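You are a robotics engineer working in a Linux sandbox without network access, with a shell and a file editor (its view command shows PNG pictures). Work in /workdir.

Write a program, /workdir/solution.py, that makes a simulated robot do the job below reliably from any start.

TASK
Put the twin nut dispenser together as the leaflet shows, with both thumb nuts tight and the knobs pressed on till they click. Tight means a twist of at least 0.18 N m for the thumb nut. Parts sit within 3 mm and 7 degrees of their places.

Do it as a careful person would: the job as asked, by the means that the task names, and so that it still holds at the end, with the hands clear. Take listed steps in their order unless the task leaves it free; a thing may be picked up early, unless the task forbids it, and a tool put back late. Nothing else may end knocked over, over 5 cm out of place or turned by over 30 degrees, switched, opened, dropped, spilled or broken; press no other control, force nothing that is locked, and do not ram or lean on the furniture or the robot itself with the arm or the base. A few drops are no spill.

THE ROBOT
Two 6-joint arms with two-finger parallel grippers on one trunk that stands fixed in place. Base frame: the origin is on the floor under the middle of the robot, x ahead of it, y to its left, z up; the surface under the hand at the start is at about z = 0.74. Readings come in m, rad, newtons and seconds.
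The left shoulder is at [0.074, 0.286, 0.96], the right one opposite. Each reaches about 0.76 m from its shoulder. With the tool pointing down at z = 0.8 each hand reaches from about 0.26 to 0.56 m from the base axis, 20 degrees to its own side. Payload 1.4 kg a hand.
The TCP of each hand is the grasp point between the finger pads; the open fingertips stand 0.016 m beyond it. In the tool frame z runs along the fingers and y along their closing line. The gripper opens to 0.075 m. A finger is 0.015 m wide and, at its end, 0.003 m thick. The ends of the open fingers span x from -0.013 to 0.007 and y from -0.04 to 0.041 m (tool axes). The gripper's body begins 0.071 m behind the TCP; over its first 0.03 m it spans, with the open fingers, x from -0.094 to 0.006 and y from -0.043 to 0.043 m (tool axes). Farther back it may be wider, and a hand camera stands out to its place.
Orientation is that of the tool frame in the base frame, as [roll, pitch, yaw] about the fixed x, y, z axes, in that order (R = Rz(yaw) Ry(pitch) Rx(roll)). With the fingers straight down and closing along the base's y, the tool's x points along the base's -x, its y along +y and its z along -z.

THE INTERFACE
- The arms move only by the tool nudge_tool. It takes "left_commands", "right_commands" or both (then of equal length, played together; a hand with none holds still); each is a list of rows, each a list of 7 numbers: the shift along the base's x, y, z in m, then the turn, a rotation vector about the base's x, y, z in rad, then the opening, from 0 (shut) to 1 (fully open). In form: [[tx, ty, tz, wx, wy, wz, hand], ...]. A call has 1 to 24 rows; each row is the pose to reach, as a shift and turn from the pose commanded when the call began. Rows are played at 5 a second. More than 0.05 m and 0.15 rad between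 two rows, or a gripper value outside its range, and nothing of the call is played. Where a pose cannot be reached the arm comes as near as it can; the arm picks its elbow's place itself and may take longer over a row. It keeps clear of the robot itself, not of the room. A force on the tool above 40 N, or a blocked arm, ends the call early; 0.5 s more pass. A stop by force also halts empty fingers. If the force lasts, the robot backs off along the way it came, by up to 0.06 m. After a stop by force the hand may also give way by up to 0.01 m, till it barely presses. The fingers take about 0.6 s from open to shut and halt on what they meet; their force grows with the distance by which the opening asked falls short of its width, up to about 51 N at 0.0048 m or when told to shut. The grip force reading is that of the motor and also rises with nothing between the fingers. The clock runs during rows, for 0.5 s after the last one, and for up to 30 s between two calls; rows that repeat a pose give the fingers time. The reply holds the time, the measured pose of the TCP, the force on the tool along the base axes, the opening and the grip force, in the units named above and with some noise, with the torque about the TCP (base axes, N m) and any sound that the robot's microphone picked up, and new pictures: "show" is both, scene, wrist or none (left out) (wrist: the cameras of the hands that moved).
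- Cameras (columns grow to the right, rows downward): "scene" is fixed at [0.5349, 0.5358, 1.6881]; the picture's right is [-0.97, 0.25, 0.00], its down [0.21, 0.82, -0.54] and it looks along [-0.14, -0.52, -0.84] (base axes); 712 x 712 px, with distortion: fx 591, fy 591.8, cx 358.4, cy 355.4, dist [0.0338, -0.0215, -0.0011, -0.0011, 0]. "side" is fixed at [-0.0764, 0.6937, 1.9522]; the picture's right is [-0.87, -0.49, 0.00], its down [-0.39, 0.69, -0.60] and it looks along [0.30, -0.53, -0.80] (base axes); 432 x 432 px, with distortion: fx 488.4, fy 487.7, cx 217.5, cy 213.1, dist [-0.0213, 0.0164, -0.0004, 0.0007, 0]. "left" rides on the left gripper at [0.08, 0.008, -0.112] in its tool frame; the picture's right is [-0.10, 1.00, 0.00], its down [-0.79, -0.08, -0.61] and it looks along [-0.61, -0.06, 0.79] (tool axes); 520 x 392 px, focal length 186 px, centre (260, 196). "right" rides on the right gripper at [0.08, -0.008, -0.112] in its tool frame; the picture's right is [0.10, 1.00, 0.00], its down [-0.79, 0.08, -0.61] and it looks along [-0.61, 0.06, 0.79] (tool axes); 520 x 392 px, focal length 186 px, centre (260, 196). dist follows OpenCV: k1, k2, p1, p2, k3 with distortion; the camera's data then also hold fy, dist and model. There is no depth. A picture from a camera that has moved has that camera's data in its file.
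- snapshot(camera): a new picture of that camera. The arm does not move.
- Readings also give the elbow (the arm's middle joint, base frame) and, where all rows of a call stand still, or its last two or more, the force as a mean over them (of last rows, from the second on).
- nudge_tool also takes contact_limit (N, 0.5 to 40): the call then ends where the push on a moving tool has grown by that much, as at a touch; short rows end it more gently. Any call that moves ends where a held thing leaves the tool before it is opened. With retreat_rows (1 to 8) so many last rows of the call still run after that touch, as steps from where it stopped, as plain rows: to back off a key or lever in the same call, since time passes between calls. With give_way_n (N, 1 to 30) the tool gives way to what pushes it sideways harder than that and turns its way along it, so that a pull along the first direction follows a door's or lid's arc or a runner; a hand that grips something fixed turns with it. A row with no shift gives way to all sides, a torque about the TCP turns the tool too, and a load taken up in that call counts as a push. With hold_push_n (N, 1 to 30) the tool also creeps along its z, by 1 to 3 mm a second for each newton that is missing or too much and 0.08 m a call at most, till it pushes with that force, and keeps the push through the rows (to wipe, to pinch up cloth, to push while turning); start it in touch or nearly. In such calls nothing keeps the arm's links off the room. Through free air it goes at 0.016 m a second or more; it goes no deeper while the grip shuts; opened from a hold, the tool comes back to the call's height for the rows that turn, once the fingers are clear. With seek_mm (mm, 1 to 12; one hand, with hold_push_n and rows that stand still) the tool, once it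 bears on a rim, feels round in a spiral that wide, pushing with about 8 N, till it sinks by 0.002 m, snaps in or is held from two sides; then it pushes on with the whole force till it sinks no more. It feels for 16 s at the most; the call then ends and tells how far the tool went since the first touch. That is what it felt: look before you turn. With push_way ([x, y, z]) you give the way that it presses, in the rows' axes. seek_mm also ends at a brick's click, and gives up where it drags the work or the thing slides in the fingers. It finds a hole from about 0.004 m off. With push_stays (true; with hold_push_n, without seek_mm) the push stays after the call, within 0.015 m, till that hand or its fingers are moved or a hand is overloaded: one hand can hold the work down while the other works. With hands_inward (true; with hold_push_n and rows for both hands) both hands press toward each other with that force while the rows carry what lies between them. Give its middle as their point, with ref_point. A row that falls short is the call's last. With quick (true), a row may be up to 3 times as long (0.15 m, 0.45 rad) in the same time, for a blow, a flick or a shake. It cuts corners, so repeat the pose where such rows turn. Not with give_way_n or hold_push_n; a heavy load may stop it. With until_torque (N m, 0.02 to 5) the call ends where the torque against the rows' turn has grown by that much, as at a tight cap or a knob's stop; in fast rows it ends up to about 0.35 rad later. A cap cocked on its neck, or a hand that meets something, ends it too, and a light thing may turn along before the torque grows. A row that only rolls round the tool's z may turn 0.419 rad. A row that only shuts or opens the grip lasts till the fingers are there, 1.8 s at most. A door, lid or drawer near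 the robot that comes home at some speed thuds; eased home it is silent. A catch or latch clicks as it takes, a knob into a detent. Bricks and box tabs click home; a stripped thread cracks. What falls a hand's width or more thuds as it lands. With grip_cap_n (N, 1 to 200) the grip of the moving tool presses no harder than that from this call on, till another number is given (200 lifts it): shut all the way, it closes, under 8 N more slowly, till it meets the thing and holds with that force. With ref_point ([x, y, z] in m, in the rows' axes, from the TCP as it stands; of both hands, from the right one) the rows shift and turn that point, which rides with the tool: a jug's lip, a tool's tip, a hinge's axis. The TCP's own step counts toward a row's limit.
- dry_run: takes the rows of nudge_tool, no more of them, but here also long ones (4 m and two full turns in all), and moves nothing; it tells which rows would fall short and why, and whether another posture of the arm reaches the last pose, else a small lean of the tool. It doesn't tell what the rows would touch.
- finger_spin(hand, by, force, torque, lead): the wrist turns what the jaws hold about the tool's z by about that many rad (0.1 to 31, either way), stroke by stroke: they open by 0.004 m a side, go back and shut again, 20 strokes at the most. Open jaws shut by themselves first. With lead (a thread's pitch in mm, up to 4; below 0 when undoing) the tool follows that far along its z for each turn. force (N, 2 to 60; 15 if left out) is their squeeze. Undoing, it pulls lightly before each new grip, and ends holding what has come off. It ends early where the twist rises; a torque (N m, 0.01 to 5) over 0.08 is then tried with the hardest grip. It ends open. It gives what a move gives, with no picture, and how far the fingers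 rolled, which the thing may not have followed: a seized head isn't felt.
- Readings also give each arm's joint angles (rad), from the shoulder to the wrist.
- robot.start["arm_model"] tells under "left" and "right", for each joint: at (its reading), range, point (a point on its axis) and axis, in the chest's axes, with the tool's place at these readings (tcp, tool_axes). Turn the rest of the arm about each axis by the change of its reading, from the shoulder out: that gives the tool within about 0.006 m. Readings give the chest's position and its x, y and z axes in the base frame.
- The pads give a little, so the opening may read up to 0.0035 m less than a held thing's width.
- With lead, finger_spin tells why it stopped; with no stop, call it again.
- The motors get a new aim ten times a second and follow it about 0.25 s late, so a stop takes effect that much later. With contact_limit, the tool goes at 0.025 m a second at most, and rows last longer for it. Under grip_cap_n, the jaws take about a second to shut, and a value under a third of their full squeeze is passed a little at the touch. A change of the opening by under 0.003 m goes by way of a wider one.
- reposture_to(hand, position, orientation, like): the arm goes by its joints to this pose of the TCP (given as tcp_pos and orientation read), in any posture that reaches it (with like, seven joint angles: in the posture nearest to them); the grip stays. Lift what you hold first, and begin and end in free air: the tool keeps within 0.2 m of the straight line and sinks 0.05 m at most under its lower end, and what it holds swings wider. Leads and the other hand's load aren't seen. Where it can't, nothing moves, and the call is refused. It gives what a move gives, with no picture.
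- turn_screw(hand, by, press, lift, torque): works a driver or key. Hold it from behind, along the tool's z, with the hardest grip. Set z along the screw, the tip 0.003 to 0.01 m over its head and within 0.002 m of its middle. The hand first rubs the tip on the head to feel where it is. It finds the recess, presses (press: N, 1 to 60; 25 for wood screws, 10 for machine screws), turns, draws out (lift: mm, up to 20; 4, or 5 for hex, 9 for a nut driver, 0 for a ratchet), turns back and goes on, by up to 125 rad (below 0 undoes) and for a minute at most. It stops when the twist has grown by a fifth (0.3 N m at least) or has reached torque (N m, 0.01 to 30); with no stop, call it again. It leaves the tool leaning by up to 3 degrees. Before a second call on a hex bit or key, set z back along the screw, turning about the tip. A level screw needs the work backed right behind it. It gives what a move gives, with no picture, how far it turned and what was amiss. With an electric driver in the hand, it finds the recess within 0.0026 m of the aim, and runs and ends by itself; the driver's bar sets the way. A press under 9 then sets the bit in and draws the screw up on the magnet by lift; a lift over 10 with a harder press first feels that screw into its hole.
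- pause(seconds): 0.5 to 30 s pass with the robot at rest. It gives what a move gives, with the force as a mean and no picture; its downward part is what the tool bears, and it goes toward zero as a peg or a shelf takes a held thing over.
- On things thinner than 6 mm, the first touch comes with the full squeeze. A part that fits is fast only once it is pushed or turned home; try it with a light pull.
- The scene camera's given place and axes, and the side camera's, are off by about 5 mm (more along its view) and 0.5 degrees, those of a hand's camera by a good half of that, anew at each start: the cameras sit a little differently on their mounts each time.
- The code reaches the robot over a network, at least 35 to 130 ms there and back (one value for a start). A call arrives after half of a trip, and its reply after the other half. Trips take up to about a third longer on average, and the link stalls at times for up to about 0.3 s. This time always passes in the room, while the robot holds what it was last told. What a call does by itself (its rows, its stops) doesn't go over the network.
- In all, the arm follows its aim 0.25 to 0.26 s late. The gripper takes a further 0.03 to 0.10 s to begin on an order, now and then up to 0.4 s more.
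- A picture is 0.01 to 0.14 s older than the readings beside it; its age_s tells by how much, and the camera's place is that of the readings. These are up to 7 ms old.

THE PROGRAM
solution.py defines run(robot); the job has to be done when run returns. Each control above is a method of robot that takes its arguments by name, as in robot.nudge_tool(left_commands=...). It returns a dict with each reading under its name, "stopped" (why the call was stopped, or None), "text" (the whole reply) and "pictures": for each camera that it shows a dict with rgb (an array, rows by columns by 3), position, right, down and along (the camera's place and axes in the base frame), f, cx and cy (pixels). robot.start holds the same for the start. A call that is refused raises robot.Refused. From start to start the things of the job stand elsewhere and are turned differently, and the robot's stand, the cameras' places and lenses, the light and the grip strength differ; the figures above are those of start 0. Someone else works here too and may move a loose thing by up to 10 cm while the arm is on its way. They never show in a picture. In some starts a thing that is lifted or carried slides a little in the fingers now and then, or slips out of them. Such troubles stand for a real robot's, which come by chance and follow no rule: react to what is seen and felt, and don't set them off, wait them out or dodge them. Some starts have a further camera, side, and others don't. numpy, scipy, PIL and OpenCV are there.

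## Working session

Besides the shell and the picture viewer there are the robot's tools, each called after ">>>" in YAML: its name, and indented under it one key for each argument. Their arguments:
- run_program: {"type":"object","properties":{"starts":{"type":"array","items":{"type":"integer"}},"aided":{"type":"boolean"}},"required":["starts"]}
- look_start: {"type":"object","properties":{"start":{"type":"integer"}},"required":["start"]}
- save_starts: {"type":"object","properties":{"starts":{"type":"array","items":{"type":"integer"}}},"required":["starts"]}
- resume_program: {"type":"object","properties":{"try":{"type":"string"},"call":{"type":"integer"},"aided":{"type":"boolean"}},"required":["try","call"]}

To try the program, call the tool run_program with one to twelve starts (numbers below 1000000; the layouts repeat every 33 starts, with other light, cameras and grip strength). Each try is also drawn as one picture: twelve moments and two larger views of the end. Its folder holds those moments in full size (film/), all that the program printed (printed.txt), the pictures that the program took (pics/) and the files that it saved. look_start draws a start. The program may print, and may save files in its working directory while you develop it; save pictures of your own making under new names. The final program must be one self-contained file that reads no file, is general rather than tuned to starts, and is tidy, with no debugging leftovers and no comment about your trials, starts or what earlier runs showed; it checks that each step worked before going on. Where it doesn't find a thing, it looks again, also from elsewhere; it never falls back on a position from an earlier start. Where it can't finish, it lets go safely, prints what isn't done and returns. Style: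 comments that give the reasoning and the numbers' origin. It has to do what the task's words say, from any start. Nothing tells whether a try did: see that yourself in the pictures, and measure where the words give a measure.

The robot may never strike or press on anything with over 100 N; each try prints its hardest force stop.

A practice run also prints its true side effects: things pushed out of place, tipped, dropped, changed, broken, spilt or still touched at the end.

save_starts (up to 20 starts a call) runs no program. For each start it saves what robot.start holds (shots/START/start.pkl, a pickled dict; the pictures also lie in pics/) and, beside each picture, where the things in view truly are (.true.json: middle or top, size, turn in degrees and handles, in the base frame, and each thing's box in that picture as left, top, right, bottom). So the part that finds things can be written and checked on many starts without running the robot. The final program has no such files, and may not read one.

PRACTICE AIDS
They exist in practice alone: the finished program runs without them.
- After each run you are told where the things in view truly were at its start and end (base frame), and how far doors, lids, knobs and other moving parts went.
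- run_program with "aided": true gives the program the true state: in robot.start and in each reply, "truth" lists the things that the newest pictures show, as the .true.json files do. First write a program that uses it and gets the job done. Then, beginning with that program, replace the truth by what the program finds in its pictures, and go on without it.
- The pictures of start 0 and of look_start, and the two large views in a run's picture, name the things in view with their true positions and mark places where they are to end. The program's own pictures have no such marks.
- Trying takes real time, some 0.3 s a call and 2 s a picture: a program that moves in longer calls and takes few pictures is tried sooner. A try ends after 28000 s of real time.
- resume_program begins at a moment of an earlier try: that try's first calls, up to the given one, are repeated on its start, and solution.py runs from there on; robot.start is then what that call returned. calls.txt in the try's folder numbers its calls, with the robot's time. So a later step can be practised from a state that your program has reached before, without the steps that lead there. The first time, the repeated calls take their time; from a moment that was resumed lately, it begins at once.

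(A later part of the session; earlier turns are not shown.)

```bash
cd /workdir; cat src/35_search.py src/40_world.py
```

```text
# ------------------------------------------------------------------ finding parts

def colours(view, kind, pose, others):
    """The share of a part's visible surface that has its colour in the picture, and the share that is visible."""
    local = apply(inverse(view.T) @ pose, kind.specks + 0.08 * (kind.middle - kind.specks))
    pixels = view.pixels(local)
    pixels = pixels[view.inside(pixels) & (local[:, 2] > 0.01)]
    _, _, stuff, owner = cast(view, [(kind.mesh, pose), *others, *view.blockers], pixels)
    if CLEAR in kind.speck_stuff:
        stuff[owner < 0], owner[owner < 0] = CLEAR, 0
    shown = (owner == 0) & (stuff != VAGUE)
    looks = [view.looks[s][v, u] for s, (u, v) in zip(stuff[shown], np.rint(pixels[shown]).astype(int))]
    return np.mean(looks) if looks else 0, shown.sum() / len(local)


def apron(kind, rest):
    """Points of the table just round a part that lies so, and the outward direction at each."""
    foot = cv2.convexHull((apply(rest, kind.mesh.points)[:, :2] / MM).astype(np.float32))[:, 0] * MM
    foot = np.vstack([foot, foot[0]])
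    way = np.r_[0, np.cumsum(np.linalg.norm(np.diff(foot, axis=0), axis=1))]
    points = np.array([np.interp(np.arange(24) / 24 * way[-1], way, column) for column in foot.T]).T
    out = (np.roll(points, -1, 0) - np.roll(points, 1, 0))[:, ::-1] * (1, -1)
    out /= np.linalg.norm(out, axis=1, keepdims=True)
    return np.c_[points + 0.009 * out, np.zeros(24)], np.c_[out, np.zeros(24)]


# Turned by so many degrees, these parts look nearly the same.
RIVALS = {STAND.name: 180, WHEEL.name: 180, HOUSING.name: 90}


class Search:
    """Looks for a part in what the known shapes leave of a view: first by colours, all over the table,
    then by edges at the likeliest places."""

    HIDDEN = 0.35

    def __init__(self, view, table, known):
        self.view, self.known = view, []
        self.looks = np.zeros((YELLOW + 1, *view.size[::-1]), np.float16)
        for stuff, look in view.looks.items():
            self.looks[stuff] = look
        self.pixels = np.mgrid[1:view.size[1]:3, 1:view.size[0]:3][::-1].transpose(1, 2, 0)
        x, y, _ = view.at_height(self.pixels.reshape(-1, 2), TABLE).T
        self.hide((x < table[0]) | (x > table[1]) | (y < table[2]) | (y > table[3]), (BLACK, WHITE, METAL, CLEAR))
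        self.explain(view.blockers)
        self.known = []
        self.explain(known)

    def hide(self, mask, materials):
        """Makes these of the grid's pixels count neither for nor against a guess."""
        mask = np.pad(np.kron(mask.reshape(self.pixels.shape[:2]), np.ones((3, 3), np.uint8)), (0, 2))
        mask = cv2.dilate(mask[:self.view.size[1], :self.view.size[0]], np.ones((3, 3))) > 0
        for stuff in materials:
            self.looks[stuff, mask] = self.HIDDEN

    def explain(self, shapes):
        self.known += shapes
        stuff = np.concatenate([cast(self.view, shapes, part, None)[2] for part in np.array_split(self.pixels.reshape(-1, 2), 8)])
        self.hide((stuff != NOTHING) & (stuff != CLEAR), self.view.looks)
        self.hide(stuff == CLEAR, (WHITE, METAL, CLEAR, WOOD))

    def look(self, points, stuff):
        local = apply(inverse(self.view.T), points).astype(np.float32)
        pixels = np.rint(self.view.pixels(local))
        inside = self.view.inside(pixels, 0) & (local[..., 2] > 0.01)
        u, v = np.moveaxis(np.where(inside[..., None], pixels, 0).astype(int), -1, 0)
        return np.where(inside, self.looks[stuff, v, u], self.HIDDEN)

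    def guesses(self, kind, rest, yaws, region):
        """Poses on the table that put the part on its colours and wood before it, with their scores."""
        step = np.clip(kind.radius / 22, 0.004, 0.007)
        cells = np.mgrid[region[0]:region[1]:step, region[2]:region[3]:step, TABLE:1][..., 0].transpose(1, 2, 0)
        rest = shifted(rest, -apply(rest, kind.specks).mean(0) * (1, 1, 0))
        specks, (table, outward) = apply(rest, kind.specks), apron(kind, rest)
        coloured = self.look(cells + specks.mean(0), np.bincount(kind.speck_stuff).argmax()) > 0.5
        cells = cells[cv2.dilate(np.uint8(coloured), np.ones((2 * int(0.5 * kind.radius / step) + 1,) * 2)) > 0]
        found = []
        for turn in hinge(2, yaws) if len(cells) else ():
            near = cells[self.look(cells[:, None] + apply(turn, specks[:8]), kind.speck_stuff[:8]).mean(1) > 0.3]
            round_it = near[:, None] + apply(turn, table)
            facing = ((self.view.T[:3, 3] - round_it) * apply(turn, outward)).sum(2) > -0.02
            score = (0.65 * self.look(near[:, None] + apply(turn, specks), kind.speck_stuff).mean(1)
                     + 0.35 * (self.look(round_it, WOOD) * facing).sum(1) / np.maximum(facing.sum(1), 1))
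            for _ in range(4):
                if len(score) and score.max() > 0.42:
                    found.append((score.max(), shifted(turn @ rest, near[score.argmax()])))
                    score[np.linalg.norm(near - near[score.argmax()], axis=1) < 0.6 * kind.radius] = 0
        return found

    def check(self, kind, pose):
        """Moves a guess onto the picture's edges. Gives how well it fits there, from 0 to 1, and that pose."""
        view = self.view
        turn = np.clip(0.5 / kind.radius, 5, 8) if kind.period or pose[2, 2] < 0.9 else 0
        sd = spread((4, 4, 0), 0) if kind is LEAFLET else spread(np.array([1, 1, 0]) * (4 + 50 * kind.radius), (0, 0, turn))
        for sigmas in (6, 4, 2.5)[kind.radius < 0.08:], (1.5,):
            outline, pivot = Outline(view, kind.mesh, pose, self.known), apply(pose, kind.middle)
            if outline.length[outline.plain].sum() < 20:
                return 0, pose
            step = anneal(lambda s, sigma: outline.rate(view, s, pivot, sigma), np.diag(sd ** 2), sigmas, 96)
            pose, sd = frame(pivot) @ stepped(step) @ shifted(pose, -pivot), sd / 3
        outline.update(view, pose)
        colour, visible = colours(view, kind, pose, self.known)
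        return outline.support(view) * ramp(colour, 0.1, 0.6) * ramp(visible, 0.1, 0.6), pose

    def settle(self, kind, pose):
        """Like check, but also tries the turn that the part is easily taken for."""
        turns = [0, RIVALS[kind.name] * DEG] if kind.name in RIVALS else [0]
        return max((self.check(kind, pose @ hinge(2, turn)) for turn in turns), key=lambda entry: entry[0])

    def find(self, kind, region, rests=None, yaws=None, most=8):
        """How well the likeliest pose of a part fits, and that pose."""
        guesses = []
        for rest in rests or [frame(kind.rest * EZ)]:
            period = kind.period if abs(rest[2, 2]) > 0.9 else 2 * np.pi
            step = min(15 * DEG, 0.02 / kind.radius)
            guesses += self.guesses(kind, rest, np.arange(0, period or step, step) if yaws is None else yaws, region)
        tried, found = [], [(0, 0, None)]
        for score, pose in sorted(guesses, key=lambda guess: -guess[0]):
            specks = apply(pose, kind.specks[:12])
            if len(tried) < most and all(np.linalg.norm(specks[:, None] - other, axis=2).min(1).max() > 0.25 * kind.radius
                                         or norm(specks.mean(0) - other[:12].mean(0)) > 0.5 * kind.radius for other in tried):
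                tried.append(apply(pose, kind.specks))
                quality, pose = self.check(kind, pose)
                found.append((quality * ramp(score, 0.2, 0.8), ramp(score, 0.2, 0.8), pose))
        quality, colour, pose = max(found, key=lambda entry: entry[0])
        if quality and kind.name in RIVALS:
            quality, pose = self.settle(kind, pose)
            quality *= colour
        return quality, pose


# ------------------------------------------------------------------ the robot's picture of the room

# Large things first: what they explain of a picture is not mistaken for a smaller one.
KIT = [STAND, LEAFLET, PLATE, RED_LID, GREEN_LID, HOUSING, HOUSING, WHEEL, WHEEL, HOPPER, HOPPER, RACK, CUP, CUP,
       KNOB, KNOB, NUT, NUT]
# These run along the table, to within so many degrees.
FACING = {LEAFLET: 0, STAND: 49, RACK: 49}
# These are modelled only well enough to keep clear of them.
SCENERY = LEAFLET, RACK


class World:
    LOST, SURE = 0.22, 0.62

    def __init__(self, start):
        self.belief = Belief()
        self.arms = {name: self.belief.add(Arm(name, start), Arm.PRIOR) for name in ("left", "right")}
        for arm in self.arms.values():
            self.drift(arm, np.inf)
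        self.cameras, self.woods, self.table = {}, {}, None
        self.kit = [self.belief.add(Body(kind, np.eye(4)), np.zeros(6)) for kind in KIT]
        self.stand, self.rack = self.of(STAND)[0], self.of(RACK)[0]
        for kind, x in (GREEN_TICKET, -43), (RED_TICKET, 43):
            self.kit.append(self.belief.add(Body(kind, at(x, 0, 8), self.rack), spread((3, 1, 0.3), (2, 0.2, 1.5))))

    @property
    def bodies(self):
        """Those whose place is known."""
        return [body for body in self.kit if body.root().trust]

    def of(self, kind):
        return [body for body in self.kit if body.kind is kind]

    def missing(self, trust=0):
        return [body for body in self.kit if not body.parent and body.trust <= trust]

    def drift(self, arm, way):
        """After the tool has gone this way (m), less is known of its wobble."""
        kept = np.exp(-way / 0.15)
        slot = slice(arm.slot.start + 15, arm.slot.stop)
        P = self.belief.P
        P[slot] *= kept
        P[:, slot] *= kept
        P[slot, slot] += np.diag(Arm.WOBBLE ** 2 * (1 - kept ** 2))
        arm.errors[15:] *= kept

    def read(self, reply):
        for arm in self.arms.values():
            before = arm.told
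            arm.read(reply)
            step = difference(arm.told, before)
            self.drift(arm, norm(step[:3]) + 0.2 * norm(step[3:]))

    def lay(self, body, pose, shift, turn):
        """The body lies on the table at about this pose (mm, degrees)."""
        body.parent, body.local = None, pose
        self.belief.forget(body, spread((shift, shift, 0.2), (0.1, 0.1, turn)), frame(body.middle()))

    def stir(self, body, size=1.0):
        """The body may have slid: between the pads, in its seat or on the table."""
        if isinstance(body.parent, Arm):
            self.belief.loosen(body, size * spread((5, 1, 5), (2, 9, 3)), body.parent.pose())
        elif body.parent:
            self.belief.loosen(body, size * spread(3.5, 4))
        else:
            turn = min(10, 0.4 / body.kind.radius)
            self.belief.loosen(body, size * spread((8, 8, 0), (0, 0, turn)), frame(body.middle()))

    def view(self, name, picture):
        view, arm = View(picture), self.arms.get(name)
        if name not in self.cameras:
            # How far the cameras sit from their told places is given with the robot's description.
            mount = Node(inverse(arm.told) @ view.T, arm) if arm else Node(view.T)
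            self.cameras[name] = self.belief.add(mount, spread(2.7, 0.3) if arm else spread((5, 5, 9), 0.5))
        view.camera = self.cameras[name]
        view.T = view.camera.pose()
        view.blockers = [TRUNK_SHAPE] + [shape for other in self.arms.values() for shape in other.shapes(other is arm)]
        wood = view.wood_colour()
        if wood is not None:
            self.woods[name] = wood
        view.classify(self.woods.get(name, np.array([165, 153, 122])))
        return view

    def fit(self, view, fingers=False):
        """Fits the bodies to a view. Gives, for each that it should show, how well it bears the body out and how
        much that counts."""
        shown = [body for body in self.bodies if self.in_view(view, body)]
        fitted, blockers = [body for body in shown if body.kind not in SCENERY], view.blockers
        if fingers:
            meshes = [kind.mesh for kind in FINGERS]
            view.blockers = [s for s in blockers if s[0] not in meshes or norm(s[1][:3, 3] - view.T[:3, 3]) > 0.17]
            fitted += view.camera.parent.fingers()
        fit = Fit(self.belief, view, fitted, [body for body in shown if body not in fitted])
        view.blockers, seen, weight = blockers, {}, {}
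        for body in [body for body in shown if body in fit.support]:
            colour, visible = colours(view, body.kind, body.pose(), [b.shape() for b in shown if b is not body])
            if visible > 0.25:
                seen[body] = fit.support[body] * ramp(colour, 0.1, 0.45)
                weight[body] = 0.6 * ramp(visible, 0.3, 0.8) * ramp(fit.length[body], 0, 120)
        return seen, weight

    def absorb(self, name, picture, watched=(), fingers=False):
        """Takes in a picture. The watched bodies are sought farther off if they do not fit where they were."""
        view = self.view(name, picture)
        seen, weight = self.fit(view, fingers)
        slid = [body for body in watched if seen.get(body, 1) < 0.6]
        for body in slid:
            self.stir(body)
        if slid:
            seen, weight = self.fit(view, fingers)
        # A picture that fits nothing may be at fault itself.
        if any(quality > Fit.GOOD and body.root() is not view.camera.root() for body, quality in seen.items()):
            for body in seen:
                judged = self.rack if body.parent is self.rack else body
                if judged.trust and not judged.parent:
                    judged.trust += weight[body] * (seen[body] - judged.trust) * (1 if judged is body else 0.5)
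                    judged.trust *= judged.trust > self.LOST
        return view, seen

    @staticmethod
    def in_view(view, body):
        local = apply(inverse(view.T), body.middle())
        size = view.f * body.kind.radius / max(local[2], 0.02)
        return local[2] > -body.kind.radius and size > 6 and view.inside(view.pixels(local), -1.5 * size - 15)

    def with_load(self, body):
        """One shape for a body and all that it carries."""
        parts = [(b.kind, inverse(body.pose()) @ b.pose()) for b in self.kit if b.root() is body]
        if len(parts) == 1:
            return body.kind
        return Kind(body.kind.name, [placed(solid, frame(T[:3, 3] / MM, T[:3, :3])) for kind, T in parts for solid in kind.solids])

    def refit(self, view, bodies):
        fitted = [body for body in self.bodies if body.root() in bodies and body.kind not in SCENERY]
        if fitted:
            Fit(self.belief, view, fitted, [body for body in self.bodies if body not in fitted])

    def review(self, view, body):
        """Turns a body on the table if a close view shows that it was taken for its rival. Tells whether it did."""
        if body.kind.name not in RIVALS or body.parent:
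            return False
        quality, pose = Search(view, self.table, [b.shape() for b in self.bodies if b is not body]).settle(body.kind, body.pose())
        wrong = quality > Fit.GOOD and norm(difference(pose, body.pose())[3:]) > 1
        if wrong:
            self.lay(body, pose, 3, 3)
            self.refit(view, [body])
        return wrong

    def discover(self, view, least):
        """Places the missing bodies that fit the view at least so well, and doubtful ones that fit better elsewhere."""
        if self.table is None:
            self.table = view.table()
        search, found = None, []
        for body in self.missing(self.SURE):
            if body is not self.stand and not self.stand.trust:
                break
            if body.trust and body.kind in (STAND, LEAFLET):
                continue
            search = search or Search(view, self.table, [b.shape() for b in self.bodies])
            kind, region, limit = self.with_load(body), self.table.copy(), FACING.get(body.kind)
            yaws = None if limit is None else (np.arange(-limit, limit + 1, 7) - 90) * DEG
            x, y = self.stand.pose()[:2, 3]
            if kind is LEAFLET:
                # It stands behind the stand. Its white is that of the wall, so only the wood round it places it.
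                quality, pose = Search(view, (-9, 9, -9, 9), search.known).find(
                    kind, (x + 0.06, x + 0.25, y - 0.25, y + 0.25), yaws=yaws, most=1)
            else:
                # Farther along the table lies somebody else's work.
                region[2:] = np.clip(region[2:], y - 0.7, y + 0.7) if self.stand.trust else region[2:]
                quality, pose = search.find(kind, region, yaws=yaws)
            # These three have colours and sizes that nothing else has.
            quality = np.sqrt(quality) if body.kind in FACING else quality
            if quality > max(least, body.trust + 0.2):
                self.lay(body, pose, 12, 6 if kind.period else 0)
                body.trust = quality
                found.append(body)
                search.explain([(kind.mesh, pose)])
        self.refit(view, found)
```

```bash
cd /workdir; cat src/30_vision.py
```

```text
# ------------------------------------------------------------------ pictures

class View:
    """One picture, freed of lens distortion, with the camera's pose T (x right, y down, z along)."""

    def __init__(self, picture):
        rgb = np.ascontiguousarray(picture["rgb"])
        self.f, self.c = float(picture["f"]), np.array([picture["cx"], picture["cy"]], float) - 0.5
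        if "dist" in picture:
            K = np.array([[self.f, 0, self.c[0]], [0, self.f, self.c[1]], [0, 0, 1]])
            given = K.copy()
            given[1, 1] = picture["fy"]
            maps = cv2.initUndistortRectifyMap(given, np.array(picture["dist"], float), None, K,
                                               rgb.shape[1::-1], cv2.CV_32FC1)
            rgb = cv2.remap(rgb, *maps, cv2.INTER_CUBIC, borderMode=cv2.BORDER_REPLICATE)
        self.rgb = rgb
        self.size = np.array(rgb.shape[1::-1])
        u, _, vt = np.linalg.svd(np.array([picture["right"], picture["down"], picture["along"]]).T)
        self.T = frame(picture["position"], u @ vt)
        # The power lifts the weak edges of the black parts.
        self.tone = cv2.GaussianBlur(255 * (rgb.astype(np.float32) / 255) ** 0.8, (0, 0), 0.6)
        self.camera, self.blockers, self.looks, self.distances, self.near = None, [], {}, None, {}

    def pixels(self, local):
        return local[..., :2] / np.maximum(local[..., 2:], 1e-4) * self.f + self.c

    def project(self, points):
        return self.pixels(apply(inverse(self.T), points))

    def rays(self, pixels):
        return np.c_[(pixels - self.c) / self.f, np.ones(len(pixels))]

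    def at_height(self, pixels, z):
        way = self.rays(np.atleast_2d(pixels)) @ self.T[:3, :3].T
        return self.T[:3, 3] + way * ((z - self.T[2, 3]) / np.minimum(way[:, 2], -1e-3))[:, None]

    def inside(self, pixels, margin=2):
        return np.all((pixels > margin) & (pixels < self.size - 1 - margin), axis=-1)

    def wood_colour(self):
        """The table's colour in this picture, or None if too little of it shows."""
        grid = np.mgrid[0:self.size[0]:4, 0:self.size[1]:4].reshape(2, -1).T
        x, y, _ = self.at_height(grid, TABLE).T
        colours = self.rgb[grid[:, 1], grid[:, 0]].astype(float)
        r, g, b = colours.T
        wood = (x > 0.25) & (x < 0.7) & (abs(y) < 0.8) & (r > 1.16 * b) & (r > 0.97 * g) & (r < 1.25 * g) & (b > 55)
        return np.median(colours[wood], 0) if wood.sum() > 500 else None

    def table(self):
        """The table's extent (x0, x1, y0, y1), as far as this picture shows it."""
        x, y = np.mgrid[0.1:1.1:0.005, -1.1:1.1:0.005]
        pixels = self.project(np.stack([x, y, np.full_like(x, TABLE)], -1))
        wood = cv2.morphologyEx(np.uint8((read(self.looks[WOOD], pixels) > 0.5) & self.inside(pixels)),
                                cv2.MORPH_OPEN, np.ones((7, 7))) > 0
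        x, y = x[wood.sum(1) > 12, 0], y[0, wood.sum(0) > 12]
        return np.array([x[0], x[-1], y[0], y[-1]])

    def classify(self, wood):
        """How much each pixel looks like each material. Measuring against the table's colour takes out
        the light and the camera's cast; grey things then lie at a = -0.12, b = 0.22."""
        colour = cv2.GaussianBlur(self.rgb.astype(np.float32), (0, 0), 0.7) + 8
        r, g, b = np.log(colour / (wood + 8).astype(np.float32)).transpose(2, 0, 1)
        a, b, light = r - g, b - g, (r + g + b) / 3
        looks = {RED: ramp(a, 0.15, 0.4) * ramp(b + 0.3 * a, -0.1, 0.1),
                 ORANGE: ramp(a, 0.12, 0.3) * ramp(b + 0.3 * a, 0, -0.2),
                 GREEN: ramp(a, -0.2, -0.45) * ramp(b, 0.2, 0.05), BLUE: ramp(a, -0.2, -0.35) * ramp(b, 0.32, 0.48),
                 YELLOW: ramp(abs(a + 0.03), 0.25, 0.12) * ramp(b, -0.2, -0.45)}
        plain = 1 - np.minimum(sum(looks.values()), 1)
        grey = ramp(b - a, 0.08, 0.22)
        looks[BLACK] = plain * ramp(light + 0.5 * (1 - grey), -0.2, -0.65)
        looks[WHITE] = looks[METAL] = looks[CLEAR] = plain * grey * ramp(light, -1.1, -0.7)
        looks[WOOD] = plain * (1 - grey) * ramp(light, -1.4, -1.0)
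        self.looks = looks

    def nearness(self, sigma):
        """For eight directions, how near each pixel is to an edge that runs that way,
        less what the clutter around it would give by chance."""
        if self.distances is None:
            smooth = cv2.GaussianBlur(self.tone, (0, 0), 0.6)
            grey = smooth.mean(2, keepdims=True)
            channels = np.concatenate([grey, 1.4 * (smooth - grey)], axis=2)
            gx, gy = (cv2.Sobel(channels, cv2.CV_32F, *order) for order in ((1, 0), (0, 1)))
            xx, yy, xy = (np.einsum("ijk,ijk->ij", u, v) for u, v in ((gx, gx), (gy, gy), (gx, gy)))
            angle, size = 0.5 * np.arctan2(2 * xy, xx - yy), np.sqrt(xx + yy)
            edges = cv2.Canny((size * np.cos(angle)).astype(np.int16), (size * np.sin(angle)).astype(np.int16),
                              30, 50, L2gradient=True) > 0
            self.distances = []
            for k in range(8):
                free = np.ones(edges.shape, np.uint8)
                free[edges] = abs(wrap(angle[edges] - k * np.pi / 8, np.pi)) > 0.3
                self.distances.append(np.minimum(cv2.distanceTransform(free, cv2.DIST_L2, 3) * 8, 255).astype(np.uint8))
        if sigma not in self.near:
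            table = np.exp(-0.5 * (np.arange(256) / 8 / sigma) ** 2).astype(np.float32)
            maps = [cv2.LUT(d, table) for d in self.distances]
            self.near[sigma] = np.array([m - 0.7 * cv2.blur(m, (31, 31)) for m in maps])
        return self.near[sigma]


def read(image, pixels):
    """Bilinear lookup at pixels of shape (rows, columns, 2)."""
    return cv2.remap(image, pixels.astype(np.float32), None, cv2.INTER_LINEAR, borderMode=cv2.BORDER_REPLICATE)


def cast(view, shapes, pixels, through=CLEAR):
    """Depth, normal and material of the nearest surface behind each pixel, and which shape it is."""
    rays = view.rays(pixels).astype(np.float32)
    near = np.zeros(len(rays), np.float32)
    normals, stuff, owner = np.zeros((len(rays), 3)), np.full(len(rays), NOTHING), np.full(len(rays), -1)
    to_camera = inverse(view.T)
    for index, (mesh, T) in enumerate(shapes):
        T = to_camera @ T
        points = apply(T, mesh.points)
        chosen = np.arange(len(rays))
        if points[:, 2].min() > 0.005:
            spots = view.pixels(points)
            chosen = np.flatnonzero(np.all((pixels >= spots.min(0)) & (pixels <= spots.max(0)), axis=1))
        if not len(chosen) or points[:, 2].max() < 0.005:
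            continue
        a, b, c = points[mesh.faces].transpose(1, 0, 2)
        spans = np.cross(b, c), np.cross(c, a), np.cross(a, b)
        volume = np.einsum("ij,ij->i", a, spans[0])
        front = np.flatnonzero((volume < -1e-15) & (mesh.stuff != through))
        if not len(front):
            continue
        # A ray's weights on a triangle's corners are all positive where it hits; they sum to 1 / depth.
        w = [rays[chosen] @ (span[front] / volume[front, None]).T.astype(np.float32) for span in spans]
        nearness = (w[0] + w[1] + w[2]) * (np.minimum(np.minimum(w[0], w[1]), w[2]) > -1e-4)
        face = nearness.argmax(1)
        nearness = nearness[np.arange(len(face)), face]
        nearer = nearness > near[chosen]
        chosen, face = chosen[nearer], front[face[nearer]]
        near[chosen], owner[chosen] = nearness[nearer], index
        normals[chosen], stuff[chosen] = mesh.normals[face] @ T[:3, :3].T, mesh.stuff[face]
    return 1 / np.maximum(near, 0.01), normals, stuff, owner


class Outline:
    """Points along the edges of one shape that a view should show, past the other shapes."""

    def __init__(self, view, mesh, pose, others=(), spacing=2.5):
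        T = inverse(view.T) @ pose
        points = apply(T, mesh.points)
        a, b = points[mesh.edges[:, 0]], points[mesh.edges[:, 1]]
        facing = np.einsum("ikj,ij->ik", mesh.normals[mesh.edges[:, 2:]] @ T[:3, :3].T, a) < 0
        clear = mesh.stuff[mesh.edges[:, 2]] == CLEAR
        shown = (facing[:, 0] != facing[:, 1]) | (mesh.sharp & (facing[:, 0] | clear))
        shown = np.flatnonzero(shown & (np.minimum(a[:, 2], b[:, 2]) > 0.004))
        length = np.minimum(np.linalg.norm(view.pixels(a[shown]) - view.pixels(b[shown]), axis=1), 600)
        count = np.maximum(np.round(length / spacing), length > 0.8).astype(int)
        edge = np.repeat(shown, count)
        t = (np.arange(len(edge)) - np.repeat(np.cumsum(count) - count, count) + 0.5) / np.repeat(count, count)
        t = t * a[edge, 2] / (t * a[edge, 2] + (1 - t) * b[edge, 2])
        start, end = mesh.points[mesh.edges[edge, 0]], mesh.points[mesh.edges[edge, 1]]
        self.own = start + t[:, None] * (end - start)
        self.way = (end - start) / np.linalg.norm(end - start, axis=1, keepdims=True)
        self.length, self.clear = np.repeat(length / np.maximum(count, 1), count), clear[edge]
        self.update(view, pose)
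        self.keep(view.inside(self.pixel))
        # Look just beside each point: the edge shows if nothing is in front and its two sides differ.
        beside = np.vstack([self.pixel - 0.4 * self.normal, self.pixel + 0.4 * self.normal])
        depth, normal, stuff, owner = cast(view, [(mesh, pose), *others, *view.blockers], beside)
        depth, normal, owner = depth.reshape(2, -1), normal.reshape(2, -1, 3), owner.reshape(2, -1)
        self.sides = stuff.reshape(2, -1).T
        z = self.local[:, 2]
        slack = 0.3 * MM + 2.0 * z / view.f
        # The shape's own surface, where it is seen at a grazing angle, may be much nearer than its edge.
        free = (depth.max(0) > z - slack) & np.all(((depth > z - 2.5 * slack) | (owner == 0)) & (self.sides.T != VAGUE), axis=0)
        hit = view.rays(beside).reshape(2, -1, 3) * depth[..., None]
        differ = (((normal[0] * normal[1]).sum(1) < 0.93) | (abs(((hit[0] - hit[1]) * normal[0]).sum(1)) > MM)
                  | (self.sides[:, 0] != self.sides[:, 1]) | self.clear)
        # On the shape's rim: +1 where the normal points out of it, -1 where it points in.
        self.outward = (owner[0] == 0).astype(float) - (owner[1] == 0)
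        self.plain = (self.sides[:, 0] != self.sides[:, 1]) | self.clear
        self.crease = abs(depth[0] - depth[1]) < 2 * slack
        self.keep(free & differ)
        if len(self.length) > 8:
            self.keep(~self.shadowed())

    def shadowed(self):
        """The creases that run so close beside an edge in depth that they would be drawn onto it."""
        others = KDTree(self.pixel).query(self.pixel, 8)[1]
        way = self.pixel[others] - self.pixel[:, None]
        across = abs((way * self.normal[:, None]).sum(2))
        beside = (across > 0.5) & (across < 3.2) & ((way ** 2).sum(2) - across ** 2 < 2.5)
        parallel = abs((self.normal[others] * self.normal[:, None]).sum(2)) > 0.9
        return self.crease & (beside & parallel & ~self.crease[others]).any(1)

    def keep(self, chosen):
        for name, value in vars(self).items():
            setattr(self, name, value[chosen])

    def update(self, view, pose):
        self.world = apply(pose, self.own)
        self.local = apply(inverse(view.T), self.world)
        self.pixel = view.pixels(self.local)
        way = self.way @ pose[:3, :3].T @ view.T[:3, :3]
        tangent = way[:, :2] * self.local[:, 2:] - self.local[:, :2] * way[:, 2:]
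        self.normal = tangent[:, ::-1] * [-1, 1] / (np.linalg.norm(tangent, axis=1, keepdims=True) + 1e-12)

    def gradient(self, view, pivot):
        """How far each point moves along its normal, in pixels, for a rigid step about the pivot."""
        x, z = self.local[:, :2], self.local[:, 2:]
        G = np.c_[self.normal, -(self.normal * x).sum(1, keepdims=True) / z] * view.f / z @ view.T[:3, :3].T
        return np.c_[G, np.cross(self.world - pivot, G)]

    def match(self, view, sigma):
        """How far along its normal each point's edge is in the picture, and the belief in that."""
        reach = np.ceil(2.5 * sigma)
        s = np.arange(-reach - 2, reach + 2.01, 0.5)
        line = self.pixel[:, None] + s[:, None] * self.normal[:, None]
        along = (self.normal[:, ::-1] * [-1, 1])[:, None]
        colour = sum(read(view.tone, line + k * along) for k in (-1, 0, 1)) / 3
        step = colour[:, 4:-2] - colour[:, 2:-4]
        grey = step.mean(2, keepdims=True)
        strength = np.sqrt(grey[..., 0] ** 2 + 2 * ((step - grey) ** 2).sum(2))
        left, mid, right = strength[:, :-2], strength[:, 1:-1], strength[:, 2:]
        place = s[4:-4] + 0.25 * np.clip((right - left) / np.maximum(2 * mid - left - right, 1e-6), -1, 1)
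        quality = (mid > left) * (mid >= right) * mid ** 2 / (mid ** 2 + 7.0 ** 2) * (1 + np.minimum(mid, 60) / 60) / 2
        # The colours beside a step should be those of the model, and black is darker than what lies beside it.
        for stuff in set(self.sides.ravel()) - {NOTHING}:
            look = read(view.looks[stuff], line)
            for side, beside in enumerate((look[:, 1:-7], look[:, 7:-1])):
                quality *= np.where(self.sides[:, side, None] == stuff, 0.3 + 0.7 * ramp(beside, 0, 0.6), 1)
        lighter = np.diff((self.sides != BLACK).astype(int), axis=1)
        quality *= np.where(lighter * grey[:, 1:-1, 0] < -0.3 * mid, 0.1, 1)
        weight = quality * np.exp(-0.5 * (place / sigma) ** 2)
        total = weight.sum(1)
        return (weight * place).sum(1) / (total + 1e-9), total / (total + 0.08)

    def support(self, view):
        """The share of the outline that the picture shows."""
        shift, belief = self.match(view, 1.0)
        return np.average(ramp(belief, 0.2, 0.7) * (abs(shift) < 1.2), weights=self.length * self.plain)

    def rate(self, view, steps, pivot, sigma):
        """How well the points sit on the picture's edges after each rigid step about the pivot."""
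        pick = slice(None, None, 1 + len(self.length) // 120)
        to_camera = view.T[:3, :3].T
        turns = (to_camera @ Rotation.from_rotvec(steps[:, 3:]).as_matrix()).astype(np.float32)
        local = (self.world[pick] - pivot).astype(np.float32) @ turns.transpose(0, 2, 1)
        local += ((pivot + steps[:, :3] - view.T[:3, 3]) @ to_camera.T)[:, None]
        pixel = np.clip(np.rint(view.pixels(local)), 0, view.size - 1).astype(int)
        direction = np.rint(np.arctan2(self.normal[pick, 1], self.normal[pick, 0]) / (np.pi / 8)).astype(int) % 8
        weight = (self.length * np.where(self.clear, 0.5, np.where(self.plain, 1, 0.4)))[pick] * pick.step
        return view.nearness(sigma)[direction, pixel[..., 1], pixel[..., 0]] @ weight


def anneal(score, covariance, sigmas, count=360):
    """Particle search, coarse to fine, for the step that scores best among those that the covariance allows."""
    values, vectors = np.linalg.eigh(covariance)
    root = vectors * np.sqrt(np.maximum(values, 0))
    random = np.random.default_rng(0)
    z = random.standard_normal((3 * count, len(root)))
    z[0] = 0
    stride = 0.5
    for sigma in np.repeat(sigmas, 2):
        value = score(z @ root.T, sigma) - 1.5 * (z ** 2).sum(1)
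        best = z[np.argsort(-value)[:count // 12]]
        z = np.repeat(best, 12, axis=0)
        z = np.vstack([best, z + stride * random.standard_normal(z.shape) * random.random((len(z), 1))])
        stride *= 0.75
    return best[0] @ root.T


class Fit:
    """Brings the belief into line with one picture. Afterwards, support[body] is the share of
    the body's outline that the picture shows, for those bodies of which a length (pixels) should be in view."""

    GOOD = 0.5

    def __init__(self, belief, view, bodies, others):
        self.belief, self.view, self.camera = belief, view, view.camera
        self.bodies, self.everything = bodies, [*bodies, *others]
        self.change, self.P = np.zeros(Belief.SIZE), belief.P
        self.trace()
        self.search()
        self.refine((2, 1.4))
        self.trace()
        self.support = {body: outline.support(view) for body, outline in self.outlines.items()}
        self.length = {body: outline.length[outline.plain].sum() for body, outline in self.outlines.items()}
        for body in [b for b in self.outlines if self.support[b] < self.GOOD]:
            del self.outlines[body]
        self.refine((1.2, 1))
        belief.P = self.P

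    def trace(self):
        self.view.T = self.camera.pose()
        shapes = {body: body.shape() for body in self.everything}
        self.outlines = {}
        for body in self.bodies:
            outline = Outline(self.view, *shapes[body], [shape for b, shape in shapes.items() if b is not body])
            if outline.length[outline.plain].sum() > 25:
                self.outlines[body] = outline

    def relative(self, body, pivot):
        """The body's motion against the camera, about the pivot."""
        return adjoint(frame(-pivot)) @ (body.motion() - self.camera.motion())

    def blur(self, body, P):
        """The doubt about where the body's outline is in the picture, in pixels."""
        G = self.outlines[body].gradient(self.view, np.zeros(3)) @ self.relative(body, np.zeros(3))
        return np.sqrt(((G @ P) * G).sum(1).mean())

    def search(self):
        """Where the doubt is too wide for the edges to be followed, searches: first for the camera
        (with all that it does not carry), then for each body that is still in doubt."""
        view, found = self.view, {}
        apart = [b for b in self.outlines if b.root() is not self.camera.root()]
        if apart and min(self.blur(b, self.P) for b in apart) > 1.5:
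            pivot = view.T[:3, 3]
            spreads = [J @ self.P @ J.T for J in (self.relative(b, pivot) for b in apart)]
            step = anneal(lambda s, sigma: sum(self.outlines[b].rate(view, s, pivot, sigma) for b in apart),
                          min(spreads, key=np.trace), (6, 4, 2.5))
            for body in apart:
                shift = self.outlines[body].gradient(view, pivot) @ step
                found[body] = self.evidence(body, shift, np.ones(len(shift)), 3.0)
            self.solve(found.values())
            self.trace()
        for body in sorted(self.outlines, key=lambda b: -self.outlines[b].length.sum()):
            blur = self.blur(body, self.P)
            if blur > 1.5:
                outline, pivot = self.outlines[body], body.middle()
                J = self.relative(body, pivot)
                step = anneal(lambda s, sigma: outline.rate(view, s, pivot, sigma), J @ self.P @ J.T,
                              (6, 4, 2.5, 1.5) if blur > 4 else (2.5, 1.5), 180)
                shift = outline.gradient(view, pivot) @ step
                found[body] = self.evidence(body, shift, np.ones(len(shift)), 1.5)
                self.solve(found.values())

    def evidence(self, body, shift, weight, slack):
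        """What shifts of the body's outline say about the errors, as an information matrix and vector.

        Neighbouring points err together, so a floor is set under the doubt: slack pixels for the
        whole outline, and as much for its swelling, which blur and sharpening bring about."""
        outline, pivot = self.outlines[body], body.middle()
        G = np.c_[outline.gradient(self.view, pivot), outline.outward]
        weight = weight * outline.length / 2
        H, g = G.T @ (G * weight[:, None]), G.T @ (weight * shift)
        H[6, 6] += 1 / (1.5 * slack) ** 2
        H, g = H[:6, :6] - np.outer(H[:6, 6], H[6, :6]) / H[6, 6], g[:6] - H[:6, 6] * g[6] / H[6, 6]
        pixel = slack * norm(pivot - self.view.T[:3, 3]) / self.view.f + 0.1 * MM
        floor = np.repeat([pixel, pixel / body.kind.radius], 3) ** 2
        damp = np.linalg.inv(np.eye(6) + H * floor)
        J = self.relative(body, pivot)
        information = J.T @ damp @ H @ J
        return information, J.T @ damp @ g + information @ self.change

    def solve(self, evidence):
        self.P = self.belief.narrowed(sum((H for H, _ in evidence), np.zeros_like(self.P)))
        change = self.P @ sum((g for _, g in evidence), np.zeros(Belief.SIZE))
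        self.belief.correct(change - self.change)
        self.change = change
        self.view.T = self.camera.pose()
        for body, outline in self.outlines.items():
            outline.update(self.view, body.pose())

    def refine(self, sigmas):
        for sigma in sigmas:
            self.solve([self.evidence(body, *outline.match(self.view, sigma), 0.2)
                        for body, outline in self.outlines.items()])
```

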